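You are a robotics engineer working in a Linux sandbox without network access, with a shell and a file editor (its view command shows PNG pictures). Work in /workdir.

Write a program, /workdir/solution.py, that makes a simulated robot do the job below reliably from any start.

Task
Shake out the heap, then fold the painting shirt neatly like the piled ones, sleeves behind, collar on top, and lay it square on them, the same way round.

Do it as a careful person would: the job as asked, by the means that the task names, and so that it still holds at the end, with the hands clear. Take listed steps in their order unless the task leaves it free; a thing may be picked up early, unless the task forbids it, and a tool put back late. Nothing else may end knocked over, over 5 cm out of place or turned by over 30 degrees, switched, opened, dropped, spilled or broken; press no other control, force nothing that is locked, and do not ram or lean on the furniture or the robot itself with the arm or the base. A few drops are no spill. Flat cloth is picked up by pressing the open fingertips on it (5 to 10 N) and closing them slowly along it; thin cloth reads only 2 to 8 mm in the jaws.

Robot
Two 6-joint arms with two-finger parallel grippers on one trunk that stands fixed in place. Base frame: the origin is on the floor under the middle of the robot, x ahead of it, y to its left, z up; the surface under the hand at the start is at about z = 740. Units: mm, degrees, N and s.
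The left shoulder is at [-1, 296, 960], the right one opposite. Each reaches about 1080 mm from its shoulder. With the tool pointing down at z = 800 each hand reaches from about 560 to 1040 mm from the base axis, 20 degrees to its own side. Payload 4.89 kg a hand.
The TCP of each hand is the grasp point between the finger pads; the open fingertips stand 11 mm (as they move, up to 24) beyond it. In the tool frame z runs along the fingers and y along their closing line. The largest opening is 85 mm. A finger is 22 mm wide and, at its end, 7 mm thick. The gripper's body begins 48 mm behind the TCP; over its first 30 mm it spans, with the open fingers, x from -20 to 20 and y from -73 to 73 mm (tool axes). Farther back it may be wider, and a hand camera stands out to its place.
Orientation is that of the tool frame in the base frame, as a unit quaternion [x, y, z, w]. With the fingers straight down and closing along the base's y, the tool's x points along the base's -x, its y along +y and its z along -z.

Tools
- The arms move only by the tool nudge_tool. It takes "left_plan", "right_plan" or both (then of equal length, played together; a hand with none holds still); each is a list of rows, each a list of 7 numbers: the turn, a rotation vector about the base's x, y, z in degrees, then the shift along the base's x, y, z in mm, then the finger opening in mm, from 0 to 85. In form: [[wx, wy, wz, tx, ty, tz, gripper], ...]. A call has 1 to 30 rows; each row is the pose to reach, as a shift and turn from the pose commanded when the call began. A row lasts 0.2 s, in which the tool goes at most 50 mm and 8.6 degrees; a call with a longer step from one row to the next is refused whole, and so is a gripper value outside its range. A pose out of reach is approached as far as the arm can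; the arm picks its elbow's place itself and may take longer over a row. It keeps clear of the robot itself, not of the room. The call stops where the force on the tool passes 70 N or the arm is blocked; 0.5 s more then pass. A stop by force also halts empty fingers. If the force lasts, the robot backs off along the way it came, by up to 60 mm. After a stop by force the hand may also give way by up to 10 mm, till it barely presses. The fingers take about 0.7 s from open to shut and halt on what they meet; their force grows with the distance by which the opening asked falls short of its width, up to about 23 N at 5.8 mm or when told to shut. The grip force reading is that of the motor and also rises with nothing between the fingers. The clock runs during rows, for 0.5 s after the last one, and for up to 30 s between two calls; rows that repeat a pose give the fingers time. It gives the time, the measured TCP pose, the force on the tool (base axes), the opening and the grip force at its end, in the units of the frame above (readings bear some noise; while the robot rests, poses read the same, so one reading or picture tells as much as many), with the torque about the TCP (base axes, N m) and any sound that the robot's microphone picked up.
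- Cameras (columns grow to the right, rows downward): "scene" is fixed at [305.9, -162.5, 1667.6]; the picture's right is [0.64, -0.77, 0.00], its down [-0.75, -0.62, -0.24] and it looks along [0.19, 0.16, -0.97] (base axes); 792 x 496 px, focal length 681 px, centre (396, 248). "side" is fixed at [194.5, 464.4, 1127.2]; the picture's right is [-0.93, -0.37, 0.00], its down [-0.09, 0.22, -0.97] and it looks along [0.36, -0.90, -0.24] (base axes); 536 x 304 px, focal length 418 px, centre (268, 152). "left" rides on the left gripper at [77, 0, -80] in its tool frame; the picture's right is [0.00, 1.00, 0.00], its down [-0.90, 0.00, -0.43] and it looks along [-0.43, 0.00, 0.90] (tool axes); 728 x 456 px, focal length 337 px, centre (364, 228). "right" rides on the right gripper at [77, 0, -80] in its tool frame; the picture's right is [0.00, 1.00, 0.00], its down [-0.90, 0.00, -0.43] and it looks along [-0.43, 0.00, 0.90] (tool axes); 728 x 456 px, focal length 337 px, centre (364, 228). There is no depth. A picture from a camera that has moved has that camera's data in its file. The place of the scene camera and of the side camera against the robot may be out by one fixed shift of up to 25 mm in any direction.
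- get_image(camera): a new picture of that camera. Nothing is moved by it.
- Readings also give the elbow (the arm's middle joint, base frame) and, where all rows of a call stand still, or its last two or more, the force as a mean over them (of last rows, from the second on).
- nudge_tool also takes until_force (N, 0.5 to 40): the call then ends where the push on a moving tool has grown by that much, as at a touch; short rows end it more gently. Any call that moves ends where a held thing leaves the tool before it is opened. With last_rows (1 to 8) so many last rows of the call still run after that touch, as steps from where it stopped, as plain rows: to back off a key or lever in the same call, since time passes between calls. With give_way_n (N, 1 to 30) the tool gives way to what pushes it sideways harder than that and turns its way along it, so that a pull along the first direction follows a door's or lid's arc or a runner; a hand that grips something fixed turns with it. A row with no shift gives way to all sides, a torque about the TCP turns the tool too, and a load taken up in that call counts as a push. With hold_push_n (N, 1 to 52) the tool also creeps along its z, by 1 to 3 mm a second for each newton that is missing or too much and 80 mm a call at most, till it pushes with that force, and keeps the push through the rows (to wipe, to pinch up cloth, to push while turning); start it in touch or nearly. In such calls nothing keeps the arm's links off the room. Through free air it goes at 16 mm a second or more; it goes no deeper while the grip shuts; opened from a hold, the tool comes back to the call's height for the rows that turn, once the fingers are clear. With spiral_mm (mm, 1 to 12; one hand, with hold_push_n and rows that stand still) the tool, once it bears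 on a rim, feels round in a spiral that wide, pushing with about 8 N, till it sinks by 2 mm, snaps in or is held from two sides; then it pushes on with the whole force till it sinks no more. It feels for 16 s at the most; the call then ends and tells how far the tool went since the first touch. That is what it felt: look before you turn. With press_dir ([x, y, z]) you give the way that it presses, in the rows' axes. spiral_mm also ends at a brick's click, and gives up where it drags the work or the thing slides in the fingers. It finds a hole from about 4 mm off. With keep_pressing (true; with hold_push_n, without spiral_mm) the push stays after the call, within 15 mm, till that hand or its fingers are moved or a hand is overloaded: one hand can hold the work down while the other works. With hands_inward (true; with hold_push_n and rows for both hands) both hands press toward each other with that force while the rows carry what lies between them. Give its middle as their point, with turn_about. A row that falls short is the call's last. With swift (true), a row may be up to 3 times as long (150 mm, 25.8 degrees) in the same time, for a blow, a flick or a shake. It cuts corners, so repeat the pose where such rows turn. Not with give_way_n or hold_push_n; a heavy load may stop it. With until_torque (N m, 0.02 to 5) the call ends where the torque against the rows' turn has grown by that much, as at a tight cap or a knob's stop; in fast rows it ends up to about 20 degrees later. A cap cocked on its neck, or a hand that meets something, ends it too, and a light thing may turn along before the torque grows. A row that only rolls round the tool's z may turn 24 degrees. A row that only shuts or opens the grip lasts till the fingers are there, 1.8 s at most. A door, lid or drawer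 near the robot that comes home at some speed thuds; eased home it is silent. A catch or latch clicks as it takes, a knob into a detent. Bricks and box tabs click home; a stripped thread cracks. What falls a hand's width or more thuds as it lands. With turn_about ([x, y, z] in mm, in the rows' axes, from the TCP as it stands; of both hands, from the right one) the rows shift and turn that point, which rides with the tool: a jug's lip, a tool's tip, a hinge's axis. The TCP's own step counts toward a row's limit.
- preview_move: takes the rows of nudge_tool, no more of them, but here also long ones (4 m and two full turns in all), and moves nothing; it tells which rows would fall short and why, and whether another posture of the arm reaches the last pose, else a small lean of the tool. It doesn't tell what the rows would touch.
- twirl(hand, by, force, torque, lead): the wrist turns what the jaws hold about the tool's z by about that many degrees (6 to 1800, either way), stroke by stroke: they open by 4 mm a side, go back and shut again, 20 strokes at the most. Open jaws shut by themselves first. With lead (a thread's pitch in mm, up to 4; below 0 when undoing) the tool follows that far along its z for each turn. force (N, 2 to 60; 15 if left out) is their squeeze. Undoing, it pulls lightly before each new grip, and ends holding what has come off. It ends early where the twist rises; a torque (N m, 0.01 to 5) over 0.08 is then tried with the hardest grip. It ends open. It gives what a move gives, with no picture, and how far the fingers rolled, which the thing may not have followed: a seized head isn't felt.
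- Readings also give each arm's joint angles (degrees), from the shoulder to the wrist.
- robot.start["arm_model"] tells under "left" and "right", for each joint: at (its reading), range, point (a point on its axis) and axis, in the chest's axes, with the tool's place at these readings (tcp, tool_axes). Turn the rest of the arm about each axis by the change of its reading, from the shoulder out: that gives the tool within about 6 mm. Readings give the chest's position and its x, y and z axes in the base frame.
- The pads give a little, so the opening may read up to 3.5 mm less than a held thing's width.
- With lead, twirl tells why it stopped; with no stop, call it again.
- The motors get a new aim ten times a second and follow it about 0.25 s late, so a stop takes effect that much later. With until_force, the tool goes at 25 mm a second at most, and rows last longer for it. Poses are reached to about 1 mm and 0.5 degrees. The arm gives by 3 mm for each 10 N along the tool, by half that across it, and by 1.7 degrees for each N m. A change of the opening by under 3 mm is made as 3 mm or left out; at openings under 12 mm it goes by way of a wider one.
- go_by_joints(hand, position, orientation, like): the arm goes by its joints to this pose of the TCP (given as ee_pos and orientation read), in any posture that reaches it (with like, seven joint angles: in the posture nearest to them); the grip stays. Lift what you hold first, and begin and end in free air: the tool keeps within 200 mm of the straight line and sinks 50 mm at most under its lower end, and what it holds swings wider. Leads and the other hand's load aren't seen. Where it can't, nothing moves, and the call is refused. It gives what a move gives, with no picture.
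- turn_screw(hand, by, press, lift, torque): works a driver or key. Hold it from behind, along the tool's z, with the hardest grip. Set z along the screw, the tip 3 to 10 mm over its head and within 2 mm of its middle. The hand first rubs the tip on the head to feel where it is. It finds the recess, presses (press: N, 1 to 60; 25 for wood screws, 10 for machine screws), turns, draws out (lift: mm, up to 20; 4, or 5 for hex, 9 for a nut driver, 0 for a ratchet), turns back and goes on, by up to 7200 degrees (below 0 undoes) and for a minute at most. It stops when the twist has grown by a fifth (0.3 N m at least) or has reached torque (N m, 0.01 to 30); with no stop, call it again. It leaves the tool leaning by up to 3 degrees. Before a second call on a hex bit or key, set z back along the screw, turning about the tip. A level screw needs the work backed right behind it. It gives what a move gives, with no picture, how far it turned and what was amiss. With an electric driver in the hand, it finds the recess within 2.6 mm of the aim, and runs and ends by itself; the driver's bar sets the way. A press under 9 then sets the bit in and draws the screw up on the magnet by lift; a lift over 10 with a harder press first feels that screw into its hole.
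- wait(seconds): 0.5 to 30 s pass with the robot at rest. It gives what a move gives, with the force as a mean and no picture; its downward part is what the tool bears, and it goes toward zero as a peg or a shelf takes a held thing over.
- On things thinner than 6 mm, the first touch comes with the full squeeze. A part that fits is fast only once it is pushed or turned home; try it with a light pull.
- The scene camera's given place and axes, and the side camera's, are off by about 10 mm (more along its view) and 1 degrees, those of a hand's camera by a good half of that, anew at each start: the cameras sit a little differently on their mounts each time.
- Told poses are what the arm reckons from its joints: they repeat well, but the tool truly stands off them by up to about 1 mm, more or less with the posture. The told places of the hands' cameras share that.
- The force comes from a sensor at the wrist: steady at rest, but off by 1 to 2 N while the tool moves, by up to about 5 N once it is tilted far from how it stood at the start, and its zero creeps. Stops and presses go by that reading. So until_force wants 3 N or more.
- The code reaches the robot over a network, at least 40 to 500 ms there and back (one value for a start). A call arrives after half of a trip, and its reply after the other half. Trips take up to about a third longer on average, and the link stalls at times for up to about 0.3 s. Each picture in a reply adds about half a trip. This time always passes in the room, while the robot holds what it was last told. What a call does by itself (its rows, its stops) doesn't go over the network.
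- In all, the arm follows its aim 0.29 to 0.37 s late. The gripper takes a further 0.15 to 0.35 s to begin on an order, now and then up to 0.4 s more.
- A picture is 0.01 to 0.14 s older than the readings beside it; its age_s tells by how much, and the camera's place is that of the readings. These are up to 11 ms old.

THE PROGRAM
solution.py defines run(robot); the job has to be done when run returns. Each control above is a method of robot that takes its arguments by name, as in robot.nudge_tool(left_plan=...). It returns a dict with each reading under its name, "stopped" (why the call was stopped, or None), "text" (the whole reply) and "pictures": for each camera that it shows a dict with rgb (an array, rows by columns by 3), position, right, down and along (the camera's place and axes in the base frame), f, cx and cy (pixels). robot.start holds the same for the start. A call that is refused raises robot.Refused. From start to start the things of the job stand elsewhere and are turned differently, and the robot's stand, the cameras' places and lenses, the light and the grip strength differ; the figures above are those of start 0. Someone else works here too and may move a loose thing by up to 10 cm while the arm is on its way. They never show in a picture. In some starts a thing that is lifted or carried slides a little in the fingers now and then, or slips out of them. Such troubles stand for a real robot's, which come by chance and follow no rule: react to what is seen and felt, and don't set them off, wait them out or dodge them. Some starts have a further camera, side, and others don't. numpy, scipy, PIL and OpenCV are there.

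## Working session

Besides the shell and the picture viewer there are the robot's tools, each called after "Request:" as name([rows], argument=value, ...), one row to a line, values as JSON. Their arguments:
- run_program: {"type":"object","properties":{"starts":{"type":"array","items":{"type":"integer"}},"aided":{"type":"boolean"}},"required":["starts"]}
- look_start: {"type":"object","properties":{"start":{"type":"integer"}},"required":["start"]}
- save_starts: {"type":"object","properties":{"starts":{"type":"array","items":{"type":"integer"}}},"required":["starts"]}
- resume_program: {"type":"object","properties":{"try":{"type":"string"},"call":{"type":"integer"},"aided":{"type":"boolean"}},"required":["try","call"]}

Start 0 reads:
time: 0.0
left_ee_pos: [560.4, 23.8, 1085.8]
left_orientation: [-0.001, 1.0, 0.0, 0.0]
left_wrist_force: [0.0, 0.0, 0.0]
left_moment: [0.0, 0.0, 0.0]
left_grip_width: 85.3
left_gripper_force: 0.0
left_joint angles: [26.3, 18.3, 0.0, 76.9, 95.2, 90.0, 26.3]
left_elbow: [177.1, 355.0, 1363.2]
right_ee_pos: [439.0, -443.6, 1034.5]
right_orientation: [-0.001, 1.0, -0.001, 0.0]
right_wrist_force: [0.0, 0.0, 0.0]
right_moment: [0.0, 0.0, 0.0]
right_grip_width: 85.3
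right_gripper_force: 0.1
right_joint angles: [-24.2, -17.3, 0.0, 120.5, 103.2, 90.0, -24.3]
right_elbow: [-52.0, -362.0, 1366.0]
chest position: [0.0, 0.0, 959.9]
chest axes: [[1.0, 0.0004, 0.0], [-0.0004, 1.0, 0.0], [0.0, 0.0, 1.0]]
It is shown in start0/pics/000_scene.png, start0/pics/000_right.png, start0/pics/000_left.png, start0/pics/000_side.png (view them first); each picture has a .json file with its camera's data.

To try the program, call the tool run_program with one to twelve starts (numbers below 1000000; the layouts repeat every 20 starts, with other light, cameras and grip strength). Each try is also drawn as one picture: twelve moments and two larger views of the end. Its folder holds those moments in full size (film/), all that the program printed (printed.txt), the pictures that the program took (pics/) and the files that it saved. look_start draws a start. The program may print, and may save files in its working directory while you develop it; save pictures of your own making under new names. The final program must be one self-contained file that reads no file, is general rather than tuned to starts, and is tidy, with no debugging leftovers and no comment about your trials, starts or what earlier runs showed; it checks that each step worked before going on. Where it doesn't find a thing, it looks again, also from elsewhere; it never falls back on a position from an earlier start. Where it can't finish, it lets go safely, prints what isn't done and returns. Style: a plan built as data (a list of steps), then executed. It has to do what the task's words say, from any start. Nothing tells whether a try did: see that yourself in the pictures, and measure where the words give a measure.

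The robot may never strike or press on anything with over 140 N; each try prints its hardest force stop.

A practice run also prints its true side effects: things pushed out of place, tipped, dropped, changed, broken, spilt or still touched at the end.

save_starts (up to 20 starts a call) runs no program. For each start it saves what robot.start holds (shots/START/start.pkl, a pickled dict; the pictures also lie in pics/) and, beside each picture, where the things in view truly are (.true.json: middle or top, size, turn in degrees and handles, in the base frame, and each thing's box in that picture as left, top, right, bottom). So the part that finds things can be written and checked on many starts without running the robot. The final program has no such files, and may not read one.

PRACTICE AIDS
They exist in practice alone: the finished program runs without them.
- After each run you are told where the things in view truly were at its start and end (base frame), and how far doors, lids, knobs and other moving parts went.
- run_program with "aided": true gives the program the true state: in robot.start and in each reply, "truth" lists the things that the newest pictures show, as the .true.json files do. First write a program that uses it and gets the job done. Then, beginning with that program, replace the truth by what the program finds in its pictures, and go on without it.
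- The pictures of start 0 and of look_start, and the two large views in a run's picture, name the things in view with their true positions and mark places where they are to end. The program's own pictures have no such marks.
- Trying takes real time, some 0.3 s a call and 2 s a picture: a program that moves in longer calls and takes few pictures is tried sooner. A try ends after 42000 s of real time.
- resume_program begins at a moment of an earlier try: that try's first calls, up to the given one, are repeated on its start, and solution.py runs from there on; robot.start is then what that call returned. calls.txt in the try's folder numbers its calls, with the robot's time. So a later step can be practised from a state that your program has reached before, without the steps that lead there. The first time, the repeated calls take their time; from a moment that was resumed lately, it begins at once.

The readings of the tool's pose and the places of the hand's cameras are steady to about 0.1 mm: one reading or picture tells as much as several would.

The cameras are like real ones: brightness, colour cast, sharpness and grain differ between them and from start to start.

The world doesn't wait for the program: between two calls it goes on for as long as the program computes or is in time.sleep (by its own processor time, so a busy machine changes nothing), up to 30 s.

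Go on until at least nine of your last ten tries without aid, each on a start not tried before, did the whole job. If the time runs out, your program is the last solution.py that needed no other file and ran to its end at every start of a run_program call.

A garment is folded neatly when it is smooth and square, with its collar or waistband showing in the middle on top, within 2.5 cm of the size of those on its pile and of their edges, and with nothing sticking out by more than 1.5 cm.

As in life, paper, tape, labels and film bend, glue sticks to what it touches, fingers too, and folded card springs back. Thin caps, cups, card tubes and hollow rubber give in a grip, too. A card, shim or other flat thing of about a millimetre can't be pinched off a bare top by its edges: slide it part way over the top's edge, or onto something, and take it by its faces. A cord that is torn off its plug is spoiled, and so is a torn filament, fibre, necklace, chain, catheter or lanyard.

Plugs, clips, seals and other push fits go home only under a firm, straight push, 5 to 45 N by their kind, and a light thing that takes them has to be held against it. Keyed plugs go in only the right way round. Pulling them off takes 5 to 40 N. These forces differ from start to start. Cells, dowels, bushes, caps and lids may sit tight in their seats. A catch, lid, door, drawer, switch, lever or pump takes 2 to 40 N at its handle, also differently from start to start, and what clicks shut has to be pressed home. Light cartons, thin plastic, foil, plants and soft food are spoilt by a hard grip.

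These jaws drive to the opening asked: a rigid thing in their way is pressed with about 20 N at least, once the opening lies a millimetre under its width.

```bash
cd /workdir; ls -laR . | head -50; cat start0/pics/*.json; nproc; free -g; python3 -V; pip list 2>/dev/null
```

```text
.:
total 16
drwxr-xr-x  4 agent agent 4096 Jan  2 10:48 .
drwxr-xr-x 22 root  root  4096 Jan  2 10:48 ..
drwxr-xr-x  2 agent agent 4096 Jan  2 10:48 pics
drwxr-xr-x  3 agent agent 4096 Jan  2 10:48 start0

./pics:
total 8
drwxr-xr-x 2 agent agent 4096 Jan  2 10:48 .
drwxr-xr-x 4 agent agent 4096 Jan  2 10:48 ..

./start0:
total 12
drwxr-xr-x 3 agent agent 4096 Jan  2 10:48 .
drwxr-xr-x 4 agent agent 4096 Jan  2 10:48 ..
drwxr-xr-x 2 agent agent 4096 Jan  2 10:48 pics

./start0/pics:
total 1524
drwxr-xr-x 2 agent agent   4096 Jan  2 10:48 .
drwxr-xr-x 3 agent agent   4096 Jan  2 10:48 ..
-rw-r--r-- 1 agent agent    191 Jan  1  1970 000_left.json
-rw-r--r-- 1 agent agent 376132 Jan  1  1970 000_left.png
-rw-r--r-- 1 agent agent    191 Jan  1  1970 000_right.json
-rw-r--r-- 1 agent agent 480285 Jan  1  1970 000_right.png
-rw-r--r-- 1 agent agent    197 Jan  1  1970 000_scene.json
-rw-r--r-- 1 agent agent 416004 Jan  1  1970 000_scene.png
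-rw-r--r-- 1 agent agent    195 Jan  1  1970 000_side.json
-rw-r--r-- 1 agent agent 257838 Jan  1  1970 000_side.png
{"position": [483.0, 23.0, 1165.8], "right": [-0.0033, 1.0, -0.0003], "down": [0.902, 0.0031, 0.4317], "along": [0.4317, 0.0011, -0.902], "f": 337.4, "cx": 364.0, "cy": 228.0, "age_s": 0.022}{"position": [362.4, -443.7, 1114.4], "right": [-0.0031, 1.0, -0.0015], "down": [0.902, 0.0034, 0.4317], "along": [0.4317, -0.0, -0.902], "f": 337.4, "cx": 364.0, "cy": 228.0, "age_s": 0.013}{"position": [305.9, -162.5, 1667.6], "right": [0.6375, -0.7705, 0.0], "down": [-0.7472, -0.6182, -0.2439], "along": [0.1879, 0.1555, -0.9698], "f": 681.4, "cx": 396.0, "cy": 248.0, "age_s": 0.032}{"position": [194.5, 464.4, 1127.2], "right": [-0.9277, -0.3732, 0.0], "down": [-0.089, 0.2211, -0.9712], "along": [0.3625, -0.901, -0.2383], "f": 417.6, "cx": 268.0, "cy": 152.0, "age_s": 0.031}2
               total        used        free      shared  buff/cache   available
Mem:               3           0           3           0           0           3
Swap:              0           0           0
Python 3.13.15
```

View /workdir/start0/pics/000_scene.png

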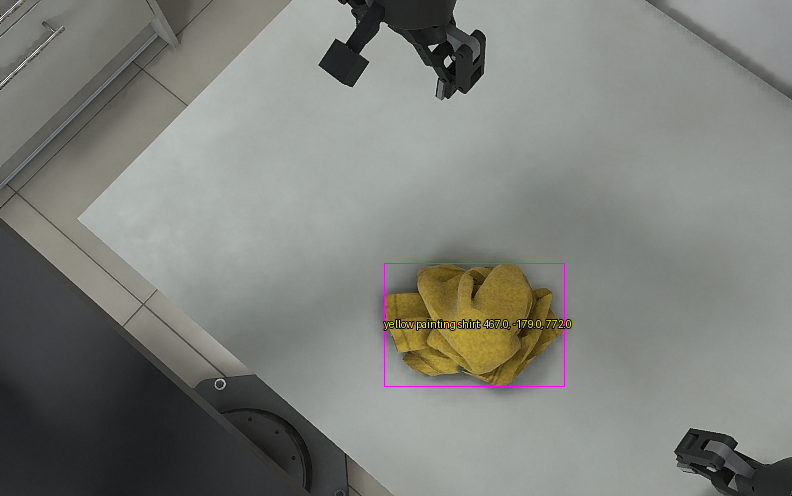

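View /workdir/start0/pics/000_left.png

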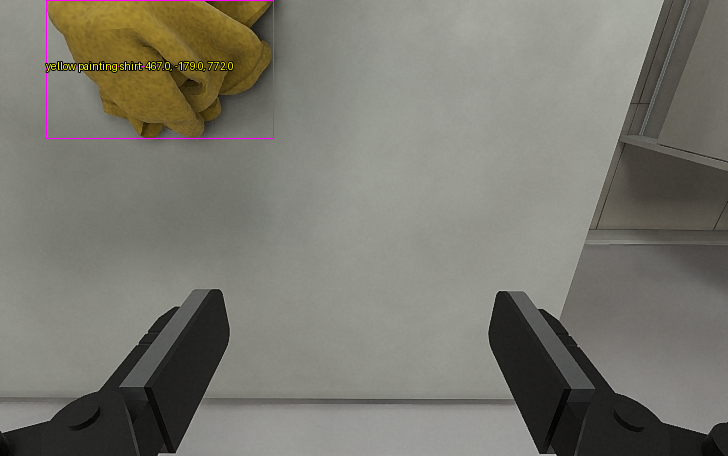

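View /workdir/start0/pics/000_right.png

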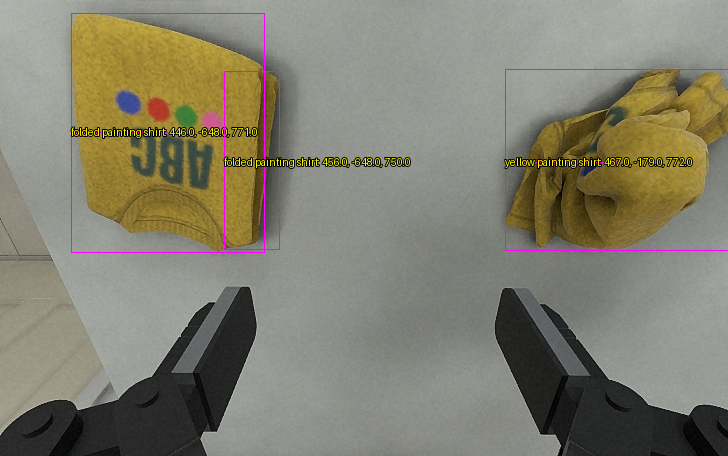

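View /workdir/start0/pics/000_side.png

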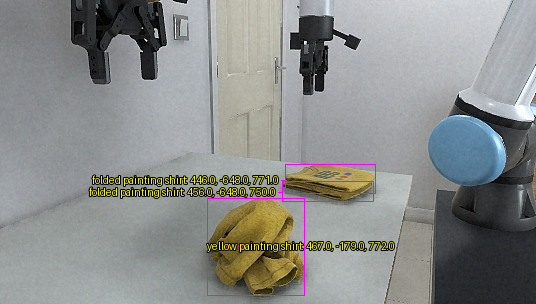

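Request:
save_starts(starts=[0,1,2,3,4,5,6,7,8,9,10,11,12,13,14,15,16,17,18,19])

```text
shots/0: start.pkl, pics/000_scene.true.json, pics/000_right.true.json, pics/000_left.true.json, pics/000_side.true.json
shots/1: start.pkl, pics/000_scene.true.json, pics/000_right.true.json, pics/000_left.true.json, pics/000_side.true.json
shots/2: start.pkl, pics/000_scene.true.json, pics/000_right.true.json, pics/000_left.true.json, pics/000_side.true.json
shots/3: start.pkl, pics/000_scene.true.json, pics/000_right.true.json, pics/000_left.true.json, pics/000_side.true.json
shots/4: start.pkl, pics/000_scene.true.json, pics/000_right.true.json, pics/000_left.true.json, pics/000_side.true.json
shots/5: start.pkl, pics/000_scene.true.json, pics/000_right.true.json, pics/000_left.true.json, pics/000_side.true.json
shots/6: start.pkl, pics/000_scene.true.json, pics/000_right.true.json, pics/000_left.true.json, pics/000_side.true.json
shots/7: start.pkl, pics/000_scene.true.json, pics/000_right.true.json, pics/000_left.true.json, pics/000_side.true.json
shots/8: start.pkl, pics/000_scene.true.json, pics/000_right.true.json, pics/000_left.true.json, pics/000_side.true.json
shots/9: start.pkl, pics/000_scene.true.json, pics/000_right.true.json, pics/000_left.true.json, pics/000_side.true.json
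shots/10: start.pkl, pics/000_scene.true.json, pics/000_right.true.json, pics/000_left.true.json, pics/000_side.true.json
shots/11: start.pkl, pics/000_scene.true.json, pics/000_right.true.json, pics/000_left.true.json, pics/000_side.true.json
shots/12: start.pkl, pics/000_scene.true.json, pics/000_right.true.json, pics/000_left.true.json, pics/000_side.true.json
shots/13: start.pkl, pics/000_scene.true.json, pics/000_right.true.json, pics/000_left.true.json, pics/000_side.true.json
shots/14: start.pkl, pics/000_scene.true.json, pics/000_right.true.json, pics/000_left.true.json, pics/000_side.true.json
shots/15: start.pkl, pics/000_scene.true.json, pics/000_right.true.json, pics/000_left.true.json, pics/000_side.true.json
shots/16: start.pkl, pics/000_scene.true.json, pics/000_right.true.json, pics/000_left.true.json, pics/000_side.true.json
shots/17: start.pkl, pics/000_scene.true.json, pics/000_right.true.json, pics/000_left.true.json, pics/000_side.true.json
shots/18: start.pkl, pics/000_scene.true.json, pics/000_right.true.json, pics/000_left.true.json, pics/000_side.true.json
shots/19: start.pkl, pics/000_scene.true.json, pics/000_right.true.json, pics/000_left.true.json, pics/000_side.true.json
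```

Request:
look_start(start=1)

```text
time: 0.0
left_ee_pos: [551.7, 97.7, 1095.1]
left_orientation: [0.0, 1.0, 0.0, 0.0]
left_wrist_force: [0.0, 0.0, 0.0]
left_moment: [0.0, 0.0, 0.0]
left_grip_width: 85.2
left_gripper_force: 0.0
left_joint angles: [20.1, 11.2, 0.0, 84.6, 95.8, 90.0, 20.1]
left_elbow: [135.1, 384.9, 1377.0]
right_ee_pos: [504.2, -409.2, 1031.1]
right_orientation: [-0.001, 1.0, 0.0, 0.0]
right_wrist_force: [0.0, 0.0, 0.0]
right_moment: [0.0, 0.0, 0.0]
right_grip_width: 85.2
right_gripper_force: 0.0
right_joint angles: [-16.2, -7.2, 0.0, 113.3, 106.1, 90.0, -16.2]
right_elbow: [11.0, -398.0, 1381.9]
chest position: [-0.0, 0.0, 960.0]
chest axes: [[1.0, 0.0004, 0.0], [-0.0004, 1.0, 0.0], [0.0, 0.0, 1.0]]
pictures: runs/002_start1/pics/000_scene.png, runs/002_start1/pics/000_right.png, runs/002_start1/pics/000_left.png, runs/002_start1/pics/000_side.png
```

```bash
cd /workdir; ls shots/0 shots/0/pics; for i in 0 1 2; do for c in scene right; do cat shots/$i/pics/000_$c.true.json; echo; done; done; python3 -c "
import pickle
d=pickle.load(open('shots/0/start.pkl','rb'))
for k,v in d.items():
    if k!='pictures': print(k, v)
print({k:{a:(b if a!='rgb' else b.shape) for a,b in v.items()} for k,v in d['pictures'].items()})
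"
python3 -c "
import sys,pkgutil
print(sorted(m.name for m in pkgutil.iter_modules() if m.name not in sys.stdlib_module_names))
import cv2,numpy,scipy;print(cv2.__version__,numpy.__version__,scipy.__version__)"; which gcc g++ cc clang
```

```text
shots/0:
pics
start.pkl

shots/0/pics:
000_left.json
000_left.png
000_left.true.json
000_right.json
000_right.png
000_right.true.json
000_scene.json
000_scene.png
000_scene.true.json
000_side.json
000_side.png
000_side.true.json
{"time_s": 0.0, "things": [{"name": "yellow painting shirt", "centre": [467.0, -179.0, 772.0], "corners": [[368.0, -135.0, 742.0], [538.0, -278.0, 744.0], [568.0, -230.0, 744.0], [419.0, -62.0, 748.0]], "top_z": 851.0, "own_corners": [[546.0, -174.0, 741.0], [474.0, -183.0, 741.0], [418.0, -81.0, 741.0], [522.0, -256.0, 741.0]], "lies_open": 0.2, "neck": [383.0, -157.0, 745.0], "box": [384, 263, 564, 386]}, {"name": "folded painting shirt", "centre": [446.0, -648.0, 771.0], "size": [189.0, 229.0, 21.0], "yaw": -104.0, "tilt": 0, "foot_top_z": [761.0, 782.0]}, {"name": "folded painting shirt", "centre": [456.0, -648.0, 750.0], "size": [189.0, 229.0, 21.0], "yaw": -107.0, "tilt": 0, "foot_top_z": [738.0, 762.0]}]}
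{"time_s": 0.0, "things": [{"name": "yellow painting shirt", "centre": [467.0, -179.0, 772.0], "corners": [[368.0, -135.0, 742.0], [538.0, -278.0, 744.0], [568.0, -230.0, 744.0], [419.0, -62.0, 748.0]], "top_z": 851.0, "own_corners": [[546.0, -174.0, 741.0], [474.0, -183.0, 741.0], [418.0, -81.0, 741.0], [522.0, -256.0, 741.0]], "lies_open": 0.2, "neck": [383.0, -157.0, 745.0], "box": [505, 69, 728, 250]}, {"name": "folded painting shirt", "centre": [446.0, -648.0, 771.0], "size": [189.0, 229.0, 21.0], "yaw": -104.0, "tilt": 0, "foot_top_z": [761.0, 782.0], "box": [71, 13, 264, 252]}, {"name": "folded painting shirt", "centre": [456.0, -648.0, 750.0], "size": [189.0, 229.0, 21.0], "yaw": -107.0, "tilt": 0, "foot_top_z": [738.0, 762.0], "box": [224, 71, 279, 249]}]}
{"time_s": 0.0, "things": [{"name": "yellow painting shirt", "centre": [417.0, -129.0, 772.0], "corners": [[318.0, -85.0, 742.0], [488.0, -228.0, 744.0], [518.0, -180.0, 744.0], [369.0, -12.0, 748.0]], "top_z": 851.0, "own_corners": [[496.0, -124.0, 741.0], [424.0, -133.0, 741.0], [368.0, -31.0, 741.0], [472.0, -206.0, 741.0]], "lies_open": 0.2, "neck": [333.0, -107.0, 745.0], "box": [352, 202, 453, 313]}, {"name": "folded painting shirt", "centre": [409.0, -575.0, 771.0], "size": [189.0, 229.0, 21.0], "yaw": -74.0, "tilt": 0, "foot_top_z": [761.0, 782.0], "box": [567, 141, 699, 264]}, {"name": "folded painting shirt", "centre": [419.0, -563.0, 750.0], "size": [189.0, 229.0, 21.0], "yaw": -77.0, "tilt": 0, "foot_top_z": [738.0, 762.0], "box": [561, 147, 627, 266]}]}
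{"time_s": 0.0, "things": [{"name": "yellow painting shirt", "centre": [417.0, -129.0, 772.0], "corners": [[318.0, -85.0, 742.0], [488.0, -228.0, 744.0], [518.0, -180.0, 744.0], [369.0, -12.0, 748.0]], "top_z": 851.0, "own_corners": [[496.0, -124.0, 741.0], [424.0, -133.0, 741.0], [368.0, -31.0, 741.0], [472.0, -206.0, 741.0]], "lies_open": 0.2, "neck": [333.0, -107.0, 745.0], "box": [530, 0, 728, 155]}, {"name": "folded painting shirt", "centre": [409.0, -575.0, 771.0], "size": [189.0, 229.0, 21.0], "yaw": -74.0, "tilt": 0, "foot_top_z": [761.0, 782.0], "box": [40, 0, 300, 171]}, {"name": "folded painting shirt", "centre": [419.0, -563.0, 750.0], "size": [189.0, 229.0, 21.0], "yaw": -77.0, "tilt": 0, "foot_top_z": [738.0, 762.0], "box": [190, 0, 309, 168]}]}
{"time_s": 0.0, "things": [{"name": "yellow painting shirt", "centre": [417.0, -129.0, 772.0], "corners": [[318.0, -85.0, 742.0], [488.0, -229.0, 744.0], [518.0, -180.0, 744.0], [369.0, -12.0, 748.0]], "top_z": 851.0, "own_corners": [[496.0, -125.0, 741.0], [424.0, -133.0, 741.0], [368.0, -31.0, 741.0], [472.0, -206.0, 741.0]], "lies_open": 0.2, "neck": [333.0, -107.0, 745.0], "box": [330, 185, 481, 298]}, {"name": "folded painting shirt", "centre": [403.0, -513.0, 771.0], "size": [189.0, 229.0, 21.0], "yaw": -56.0, "tilt": 0, "foot_top_z": [761.0, 782.0], "box": [571, 255, 717, 412]}, {"name": "folded painting shirt", "centre": [408.0, -508.0, 750.0], "size": [189.0, 229.0, 21.0], "yaw": -59.0, "tilt": 0, "foot_top_z": [738.0, 762.0], "box": [564, 254, 646, 407]}]}
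{"time_s": 0.0, "things": [{"name": "yellow painting shirt", "centre": [417.0, -129.0, 772.0], "corners": [[318.0, -85.0, 742.0], [488.0, -229.0, 744.0], [518.0, -180.0, 744.0], [369.0, -12.0, 748.0]], "top_z": 851.0, "own_corners": [[496.0, -125.0, 741.0], [424.0, -133.0, 741.0], [368.0, -31.0, 741.0], [472.0, -206.0, 741.0]], "lies_open": 0.2, "neck": [333.0, -107.0, 745.0], "box": [490, 0, 728, 155]}, {"name": "folded painting shirt", "centre": [403.0, -513.0, 771.0], "size": [189.0, 229.0, 21.0], "yaw": -56.0, "tilt": 0, "foot_top_z": [761.0, 782.0], "box": [31, 0, 326, 170]}, {"name": "folded painting shirt", "centre": [408.0, -508.0, 750.0], "size": [189.0, 229.0, 21.0], "yaw": -59.0, "tilt": 0, "foot_top_z": [738.0, 762.0], "box": [233, 0, 336, 161]}]}
stopped None
text time: 0.0
left_ee_pos: [560.4, 23.8, 1085.8]
left_orientation: [-0.001, 1.0, 0.0, 0.0]
left_wrist_force: [0.0, 0.0, 0.0]
left_moment: [0.0, 0.0, 0.0]
left_grip_width: 85.3
left_gripper_force: 0.0
left_joint angles: [26.3, 18.3, 0.0, 76.9, 95.2, 90.0, 26.3]
left_elbow: [177.1, 355.0, 1363.2]
right_ee_pos: [439.0, -443.6, 1034.5]
right_orientation: [-0.001, 1.0, -0.001, 0.0]
right_wrist_force: [0.0, 0.0, 0.0]
right_moment: [0.0, 0.0, 0.0]
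right_grip_width: 85.3
right_gripper_force: 0.1
right_joint angles: [-24.2, -17.3, 0.0, 120.5, 103.2, 90.0, -24.3]
right_elbow: [-52.0, -362.0, 1366.0]
chest position: [0.0, 0.0, 959.9]
chest axes: [[1.0, 0.0004, 0.0], [-0.0004, 1.0, 0.0], [0.0, 0.0, 1.0]]
time 0.0
left_ee_pos [560.4, 23.8, 1085.8]
left_orientation [-0.001, 1.0, 0.0, 0.0]
left_wrist_force [0.0, 0.0, 0.0]
left_moment [0.0, 0.0, 0.0]
left_grip_width 85.3
left_gripper_force 0.0
left_joint angles [26.3, 18.3, 0.0, 76.9, 95.2, 90.0, 26.3]
left_elbow [177.1, 355.0, 1363.2]
right_ee_pos [439.0, -443.6, 1034.5]
right_orientation [-0.001, 1.0, -0.001, 0.0]
right_wrist_force [0.0, 0.0, 0.0]
right_moment [0.0, 0.0, 0.0]
right_grip_width 85.3
right_gripper_force 0.1
right_joint angles [-24.2, -17.3, 0.0, 120.5, 103.2, 90.0, -24.3]
right_elbow [-52.0, -362.0, 1366.0]
chest position [0.0, 0.0, 959.9]
chest axes [[1.0, 0.0004, 0.0], [-0.0004, 1.0, 0.0], [0.0, 0.0, 1.0]]
arm_model {'left': {'at': [26.28, 18.32, 0.0, 76.89, 95.25, 90.03, 26.35], 'range': [[-170.0, 170.0], [-95.0, 112.0], [0.0, 0.0], [2.0, 164.0], [-66.0, 273.0], [-170.0, 170.0], [-175.0, 175.0]], 'point': [[60.0, 420.0, 0.0], [-1.1, 296.3, 0.0], [-1.1, 296.3, 0.0], [176.7, 354.6, 403.5], [526.7, 181.7, 367.8], [470.5, 67.8, 367.8], [560.2, 23.6, 267.9]], 'axis': [[0.0, 0.0, -1.0], [0.4428, 0.8966, 0.0], [0.0, 0.0, 0.0], [0.4428, 0.8966, 0.0], [-0.4428, -0.8966, 0.0], [0.8966, -0.4428, 0.0005], [-0.0007, -0.0002, 1.0]], 'slides': [False, False, False, False, False, False, False], 'tcp': [560.3, 23.6, 125.8], 'tool_axes': [[-1.0, -0.0012, -0.0007], [-0.0012, 1.0, 0.0002], [0.0007, 0.0002, -1.0]]}, 'right': {'at': [-24.23, -17.34, 0.0, 120.48, 103.2, 90.05, -24.28], 'range': [[-170.0, 170.0], [-95.0, 112.0], [0.0, 0.0], [2.0, 164.0], [-66.0, 273.0], [-170.0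, 170.0], [-175.0, 175.0]], 'point': [[60.0, -420.0, 0.0], [116.6, -294.2, 0.0], [116.6, -294.2, 0.0], [-52.6, -361.6, 405.7], [295.5, -518.3, 316.6], [347.6, -402.5, 316.6], [438.9, -443.6, 216.7]], 'axis': [[0.0, 0.0, 1.0], [0.4103, 0.9119, 0.0], [0.0, 0.0, 0.0], [0.4103, 0.9119, 0.0], [-0.4103, -0.9119, 0.0], [-0.9119, 0.4103, -0.0012], [0.0007, -0.0013, -1.0]], 'slides': [False, False, False, False, False, False, False], 'tcp': [439.0, -443.8, 74.7], 'tool_axes': [[-1.0, -0.001, -0.0007], [-0.001, 1.0, -0.0013], [0.0007, -0.0013, -1.0]]}}
{'scene': {'position': array([ 305.9, -162.5, 1667.6]), 'right': array([ 0.6375, -0.7705,  0.    ]), 'down': array([-0.7472, -0.6182, -0.2439]), 'along': array([ 0.1879,  0.1555, -0.9698]), 'f': 681.4, 'cx': 396.0, 'cy': 248.0, 'age_s': 0.032, 'rgb': (496, 792, 3)}, 'right': {'position': array([ 362.4, -443.7, 1114.4]), 'right': array([-0.0031,  1.    , -0.0015]), 'down': array([0.902 , 0.0034, 0.4317]), 'along': array([ 0.4317, -0.    , -0.902 ]), 'f': 337.4, 'cx': 364.0, 'cy': 228.0, 'age_s': 0.013, 'rgb': (456, 728, 3)}, 'left': {'position': array([ 483. ,   23. , 1165.8]), 'right': array([-3.3e-03,  1.0e+00, -3.0e-04]), 'down': array([0.902 , 0.0031, 0.4317]), 'along': array([ 0.4317,  0.0011, -0.902 ]), 'f': 337.4, 'cx': 364.0, 'cy': 228.0, 'age_s': 0.022, 'rgb': (456, 728, 3)}, 'side': {'position': array([ 194.5,  464.4, 1127.2]), 'right': array([-0.9277, -0.3732,  0.    ]), 'down': array([-0.089 ,  0.2211, -0.9712]), 'along': array([ 0.3625, -0.901 , -0.2383]), 'f': 417.6, 'cx': 268.0, 'cy': 152.0, 'age_s': 0.031, 'rgb': (304, 536, 3)}}
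['OpenGL', 'PIL', '__hello__', '__phello__', '_ctypes_test', '_sysconfigdata__linux_x86_64-linux-gnu', '_testbuffer', '_testcapi', '_testclinic', '_testclinic_limited', '_testexternalinspection', '_testimportmultiple', '_testinternalcapi', '_testlimitedcapi', '_testmultiphase', '_testsinglephase', '_xxtestfuzz', 'absl', 'cv2', 'etils', 'fsspec', 'glfw', 'importlib_resources', 'mujoco', 'numpy', 'robot_link', 'scipy', 'test', 'typing_extensions', 'xxlimited', 'xxlimited_35', 'xxsubtype', 'zipp']
4.12.0 2.3.5 1.16.1which: no gcc in (/usr/local/sbin:/usr/local/bin:/usr/sbin:/usr/bin:/sbin:/bin)
which: no g++ in (/usr/local/sbin:/usr/local/bin:/usr/sbin:/usr/bin:/sbin:/bin)
which: no cc in (/usr/local/sbin:/usr/local/bin:/usr/sbin:/usr/bin:/sbin:/bin)
which: no clang in (/usr/local/sbin:/usr/local/bin:/usr/sbin:/usr/bin:/sbin:/bin)
```

```bash
cd /workdir; mkdir -p tmp; cat > montage.py <<'EOF'
import sys, cv2, numpy as np
def montage(files, out, cols=4, w=480, labels=None):
    ims=[]
    for i,f in enumerate(files):
        im=cv2.imread(f) if isinstance(f,str) else f
        if im is None: im=np.zeros((300,480,3),np.uint8)
        h=int(im.shape[0]*w/im.shape[1])
        im=cv2.resize(im,(w,h),interpolation=cv2.INTER_AREA)
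        lab=labels[i] if labels else (f[-28:] if isinstance(f,str) else str(i))
        cv2.putText(im,lab,(4,14),cv2.FONT_HERSHEY_SIMPLEX,0.45,(0,0,0),3)
        cv2.putText(im,lab,(4,14),cv2.FONT_HERSHEY_SIMPLEX,0.45,(0,255,255),1)
        ims.append(im)
    H=max(i.shape[0] for i in ims)
    ims=[np.pad(i,((0,H-i.shape[0]),(0,0),(0,0))) for i in ims]
    while len(ims)%cols: ims.append(np.zeros_like(ims[0]))
    cv2.imwrite(out,np.vstack([np.hstack(ims[i:i+cols]) for i in range(0,len(ims),cols)]))
if __name__=='__main__':
    montage(sys.argv[4:],sys.argv[1],int(sys.argv[2]),int(sys.argv[3]))
EOF
python3 montage.py tmp/scene.png 4 480 $(for i in $(seq 0 19); do echo shots/$i/pics/000_scene.png; done)
python3 montage.py tmp/right.png 4 480 $(for i in $(seq 0 19); do echo shots/$i/pics/000_right.png; done)
python3 montage.py tmp/left.png 4 480 $(for i in $(seq 0 19); do echo shots/$i/pics/000_left.png; done)
```

```text
(no output)
```

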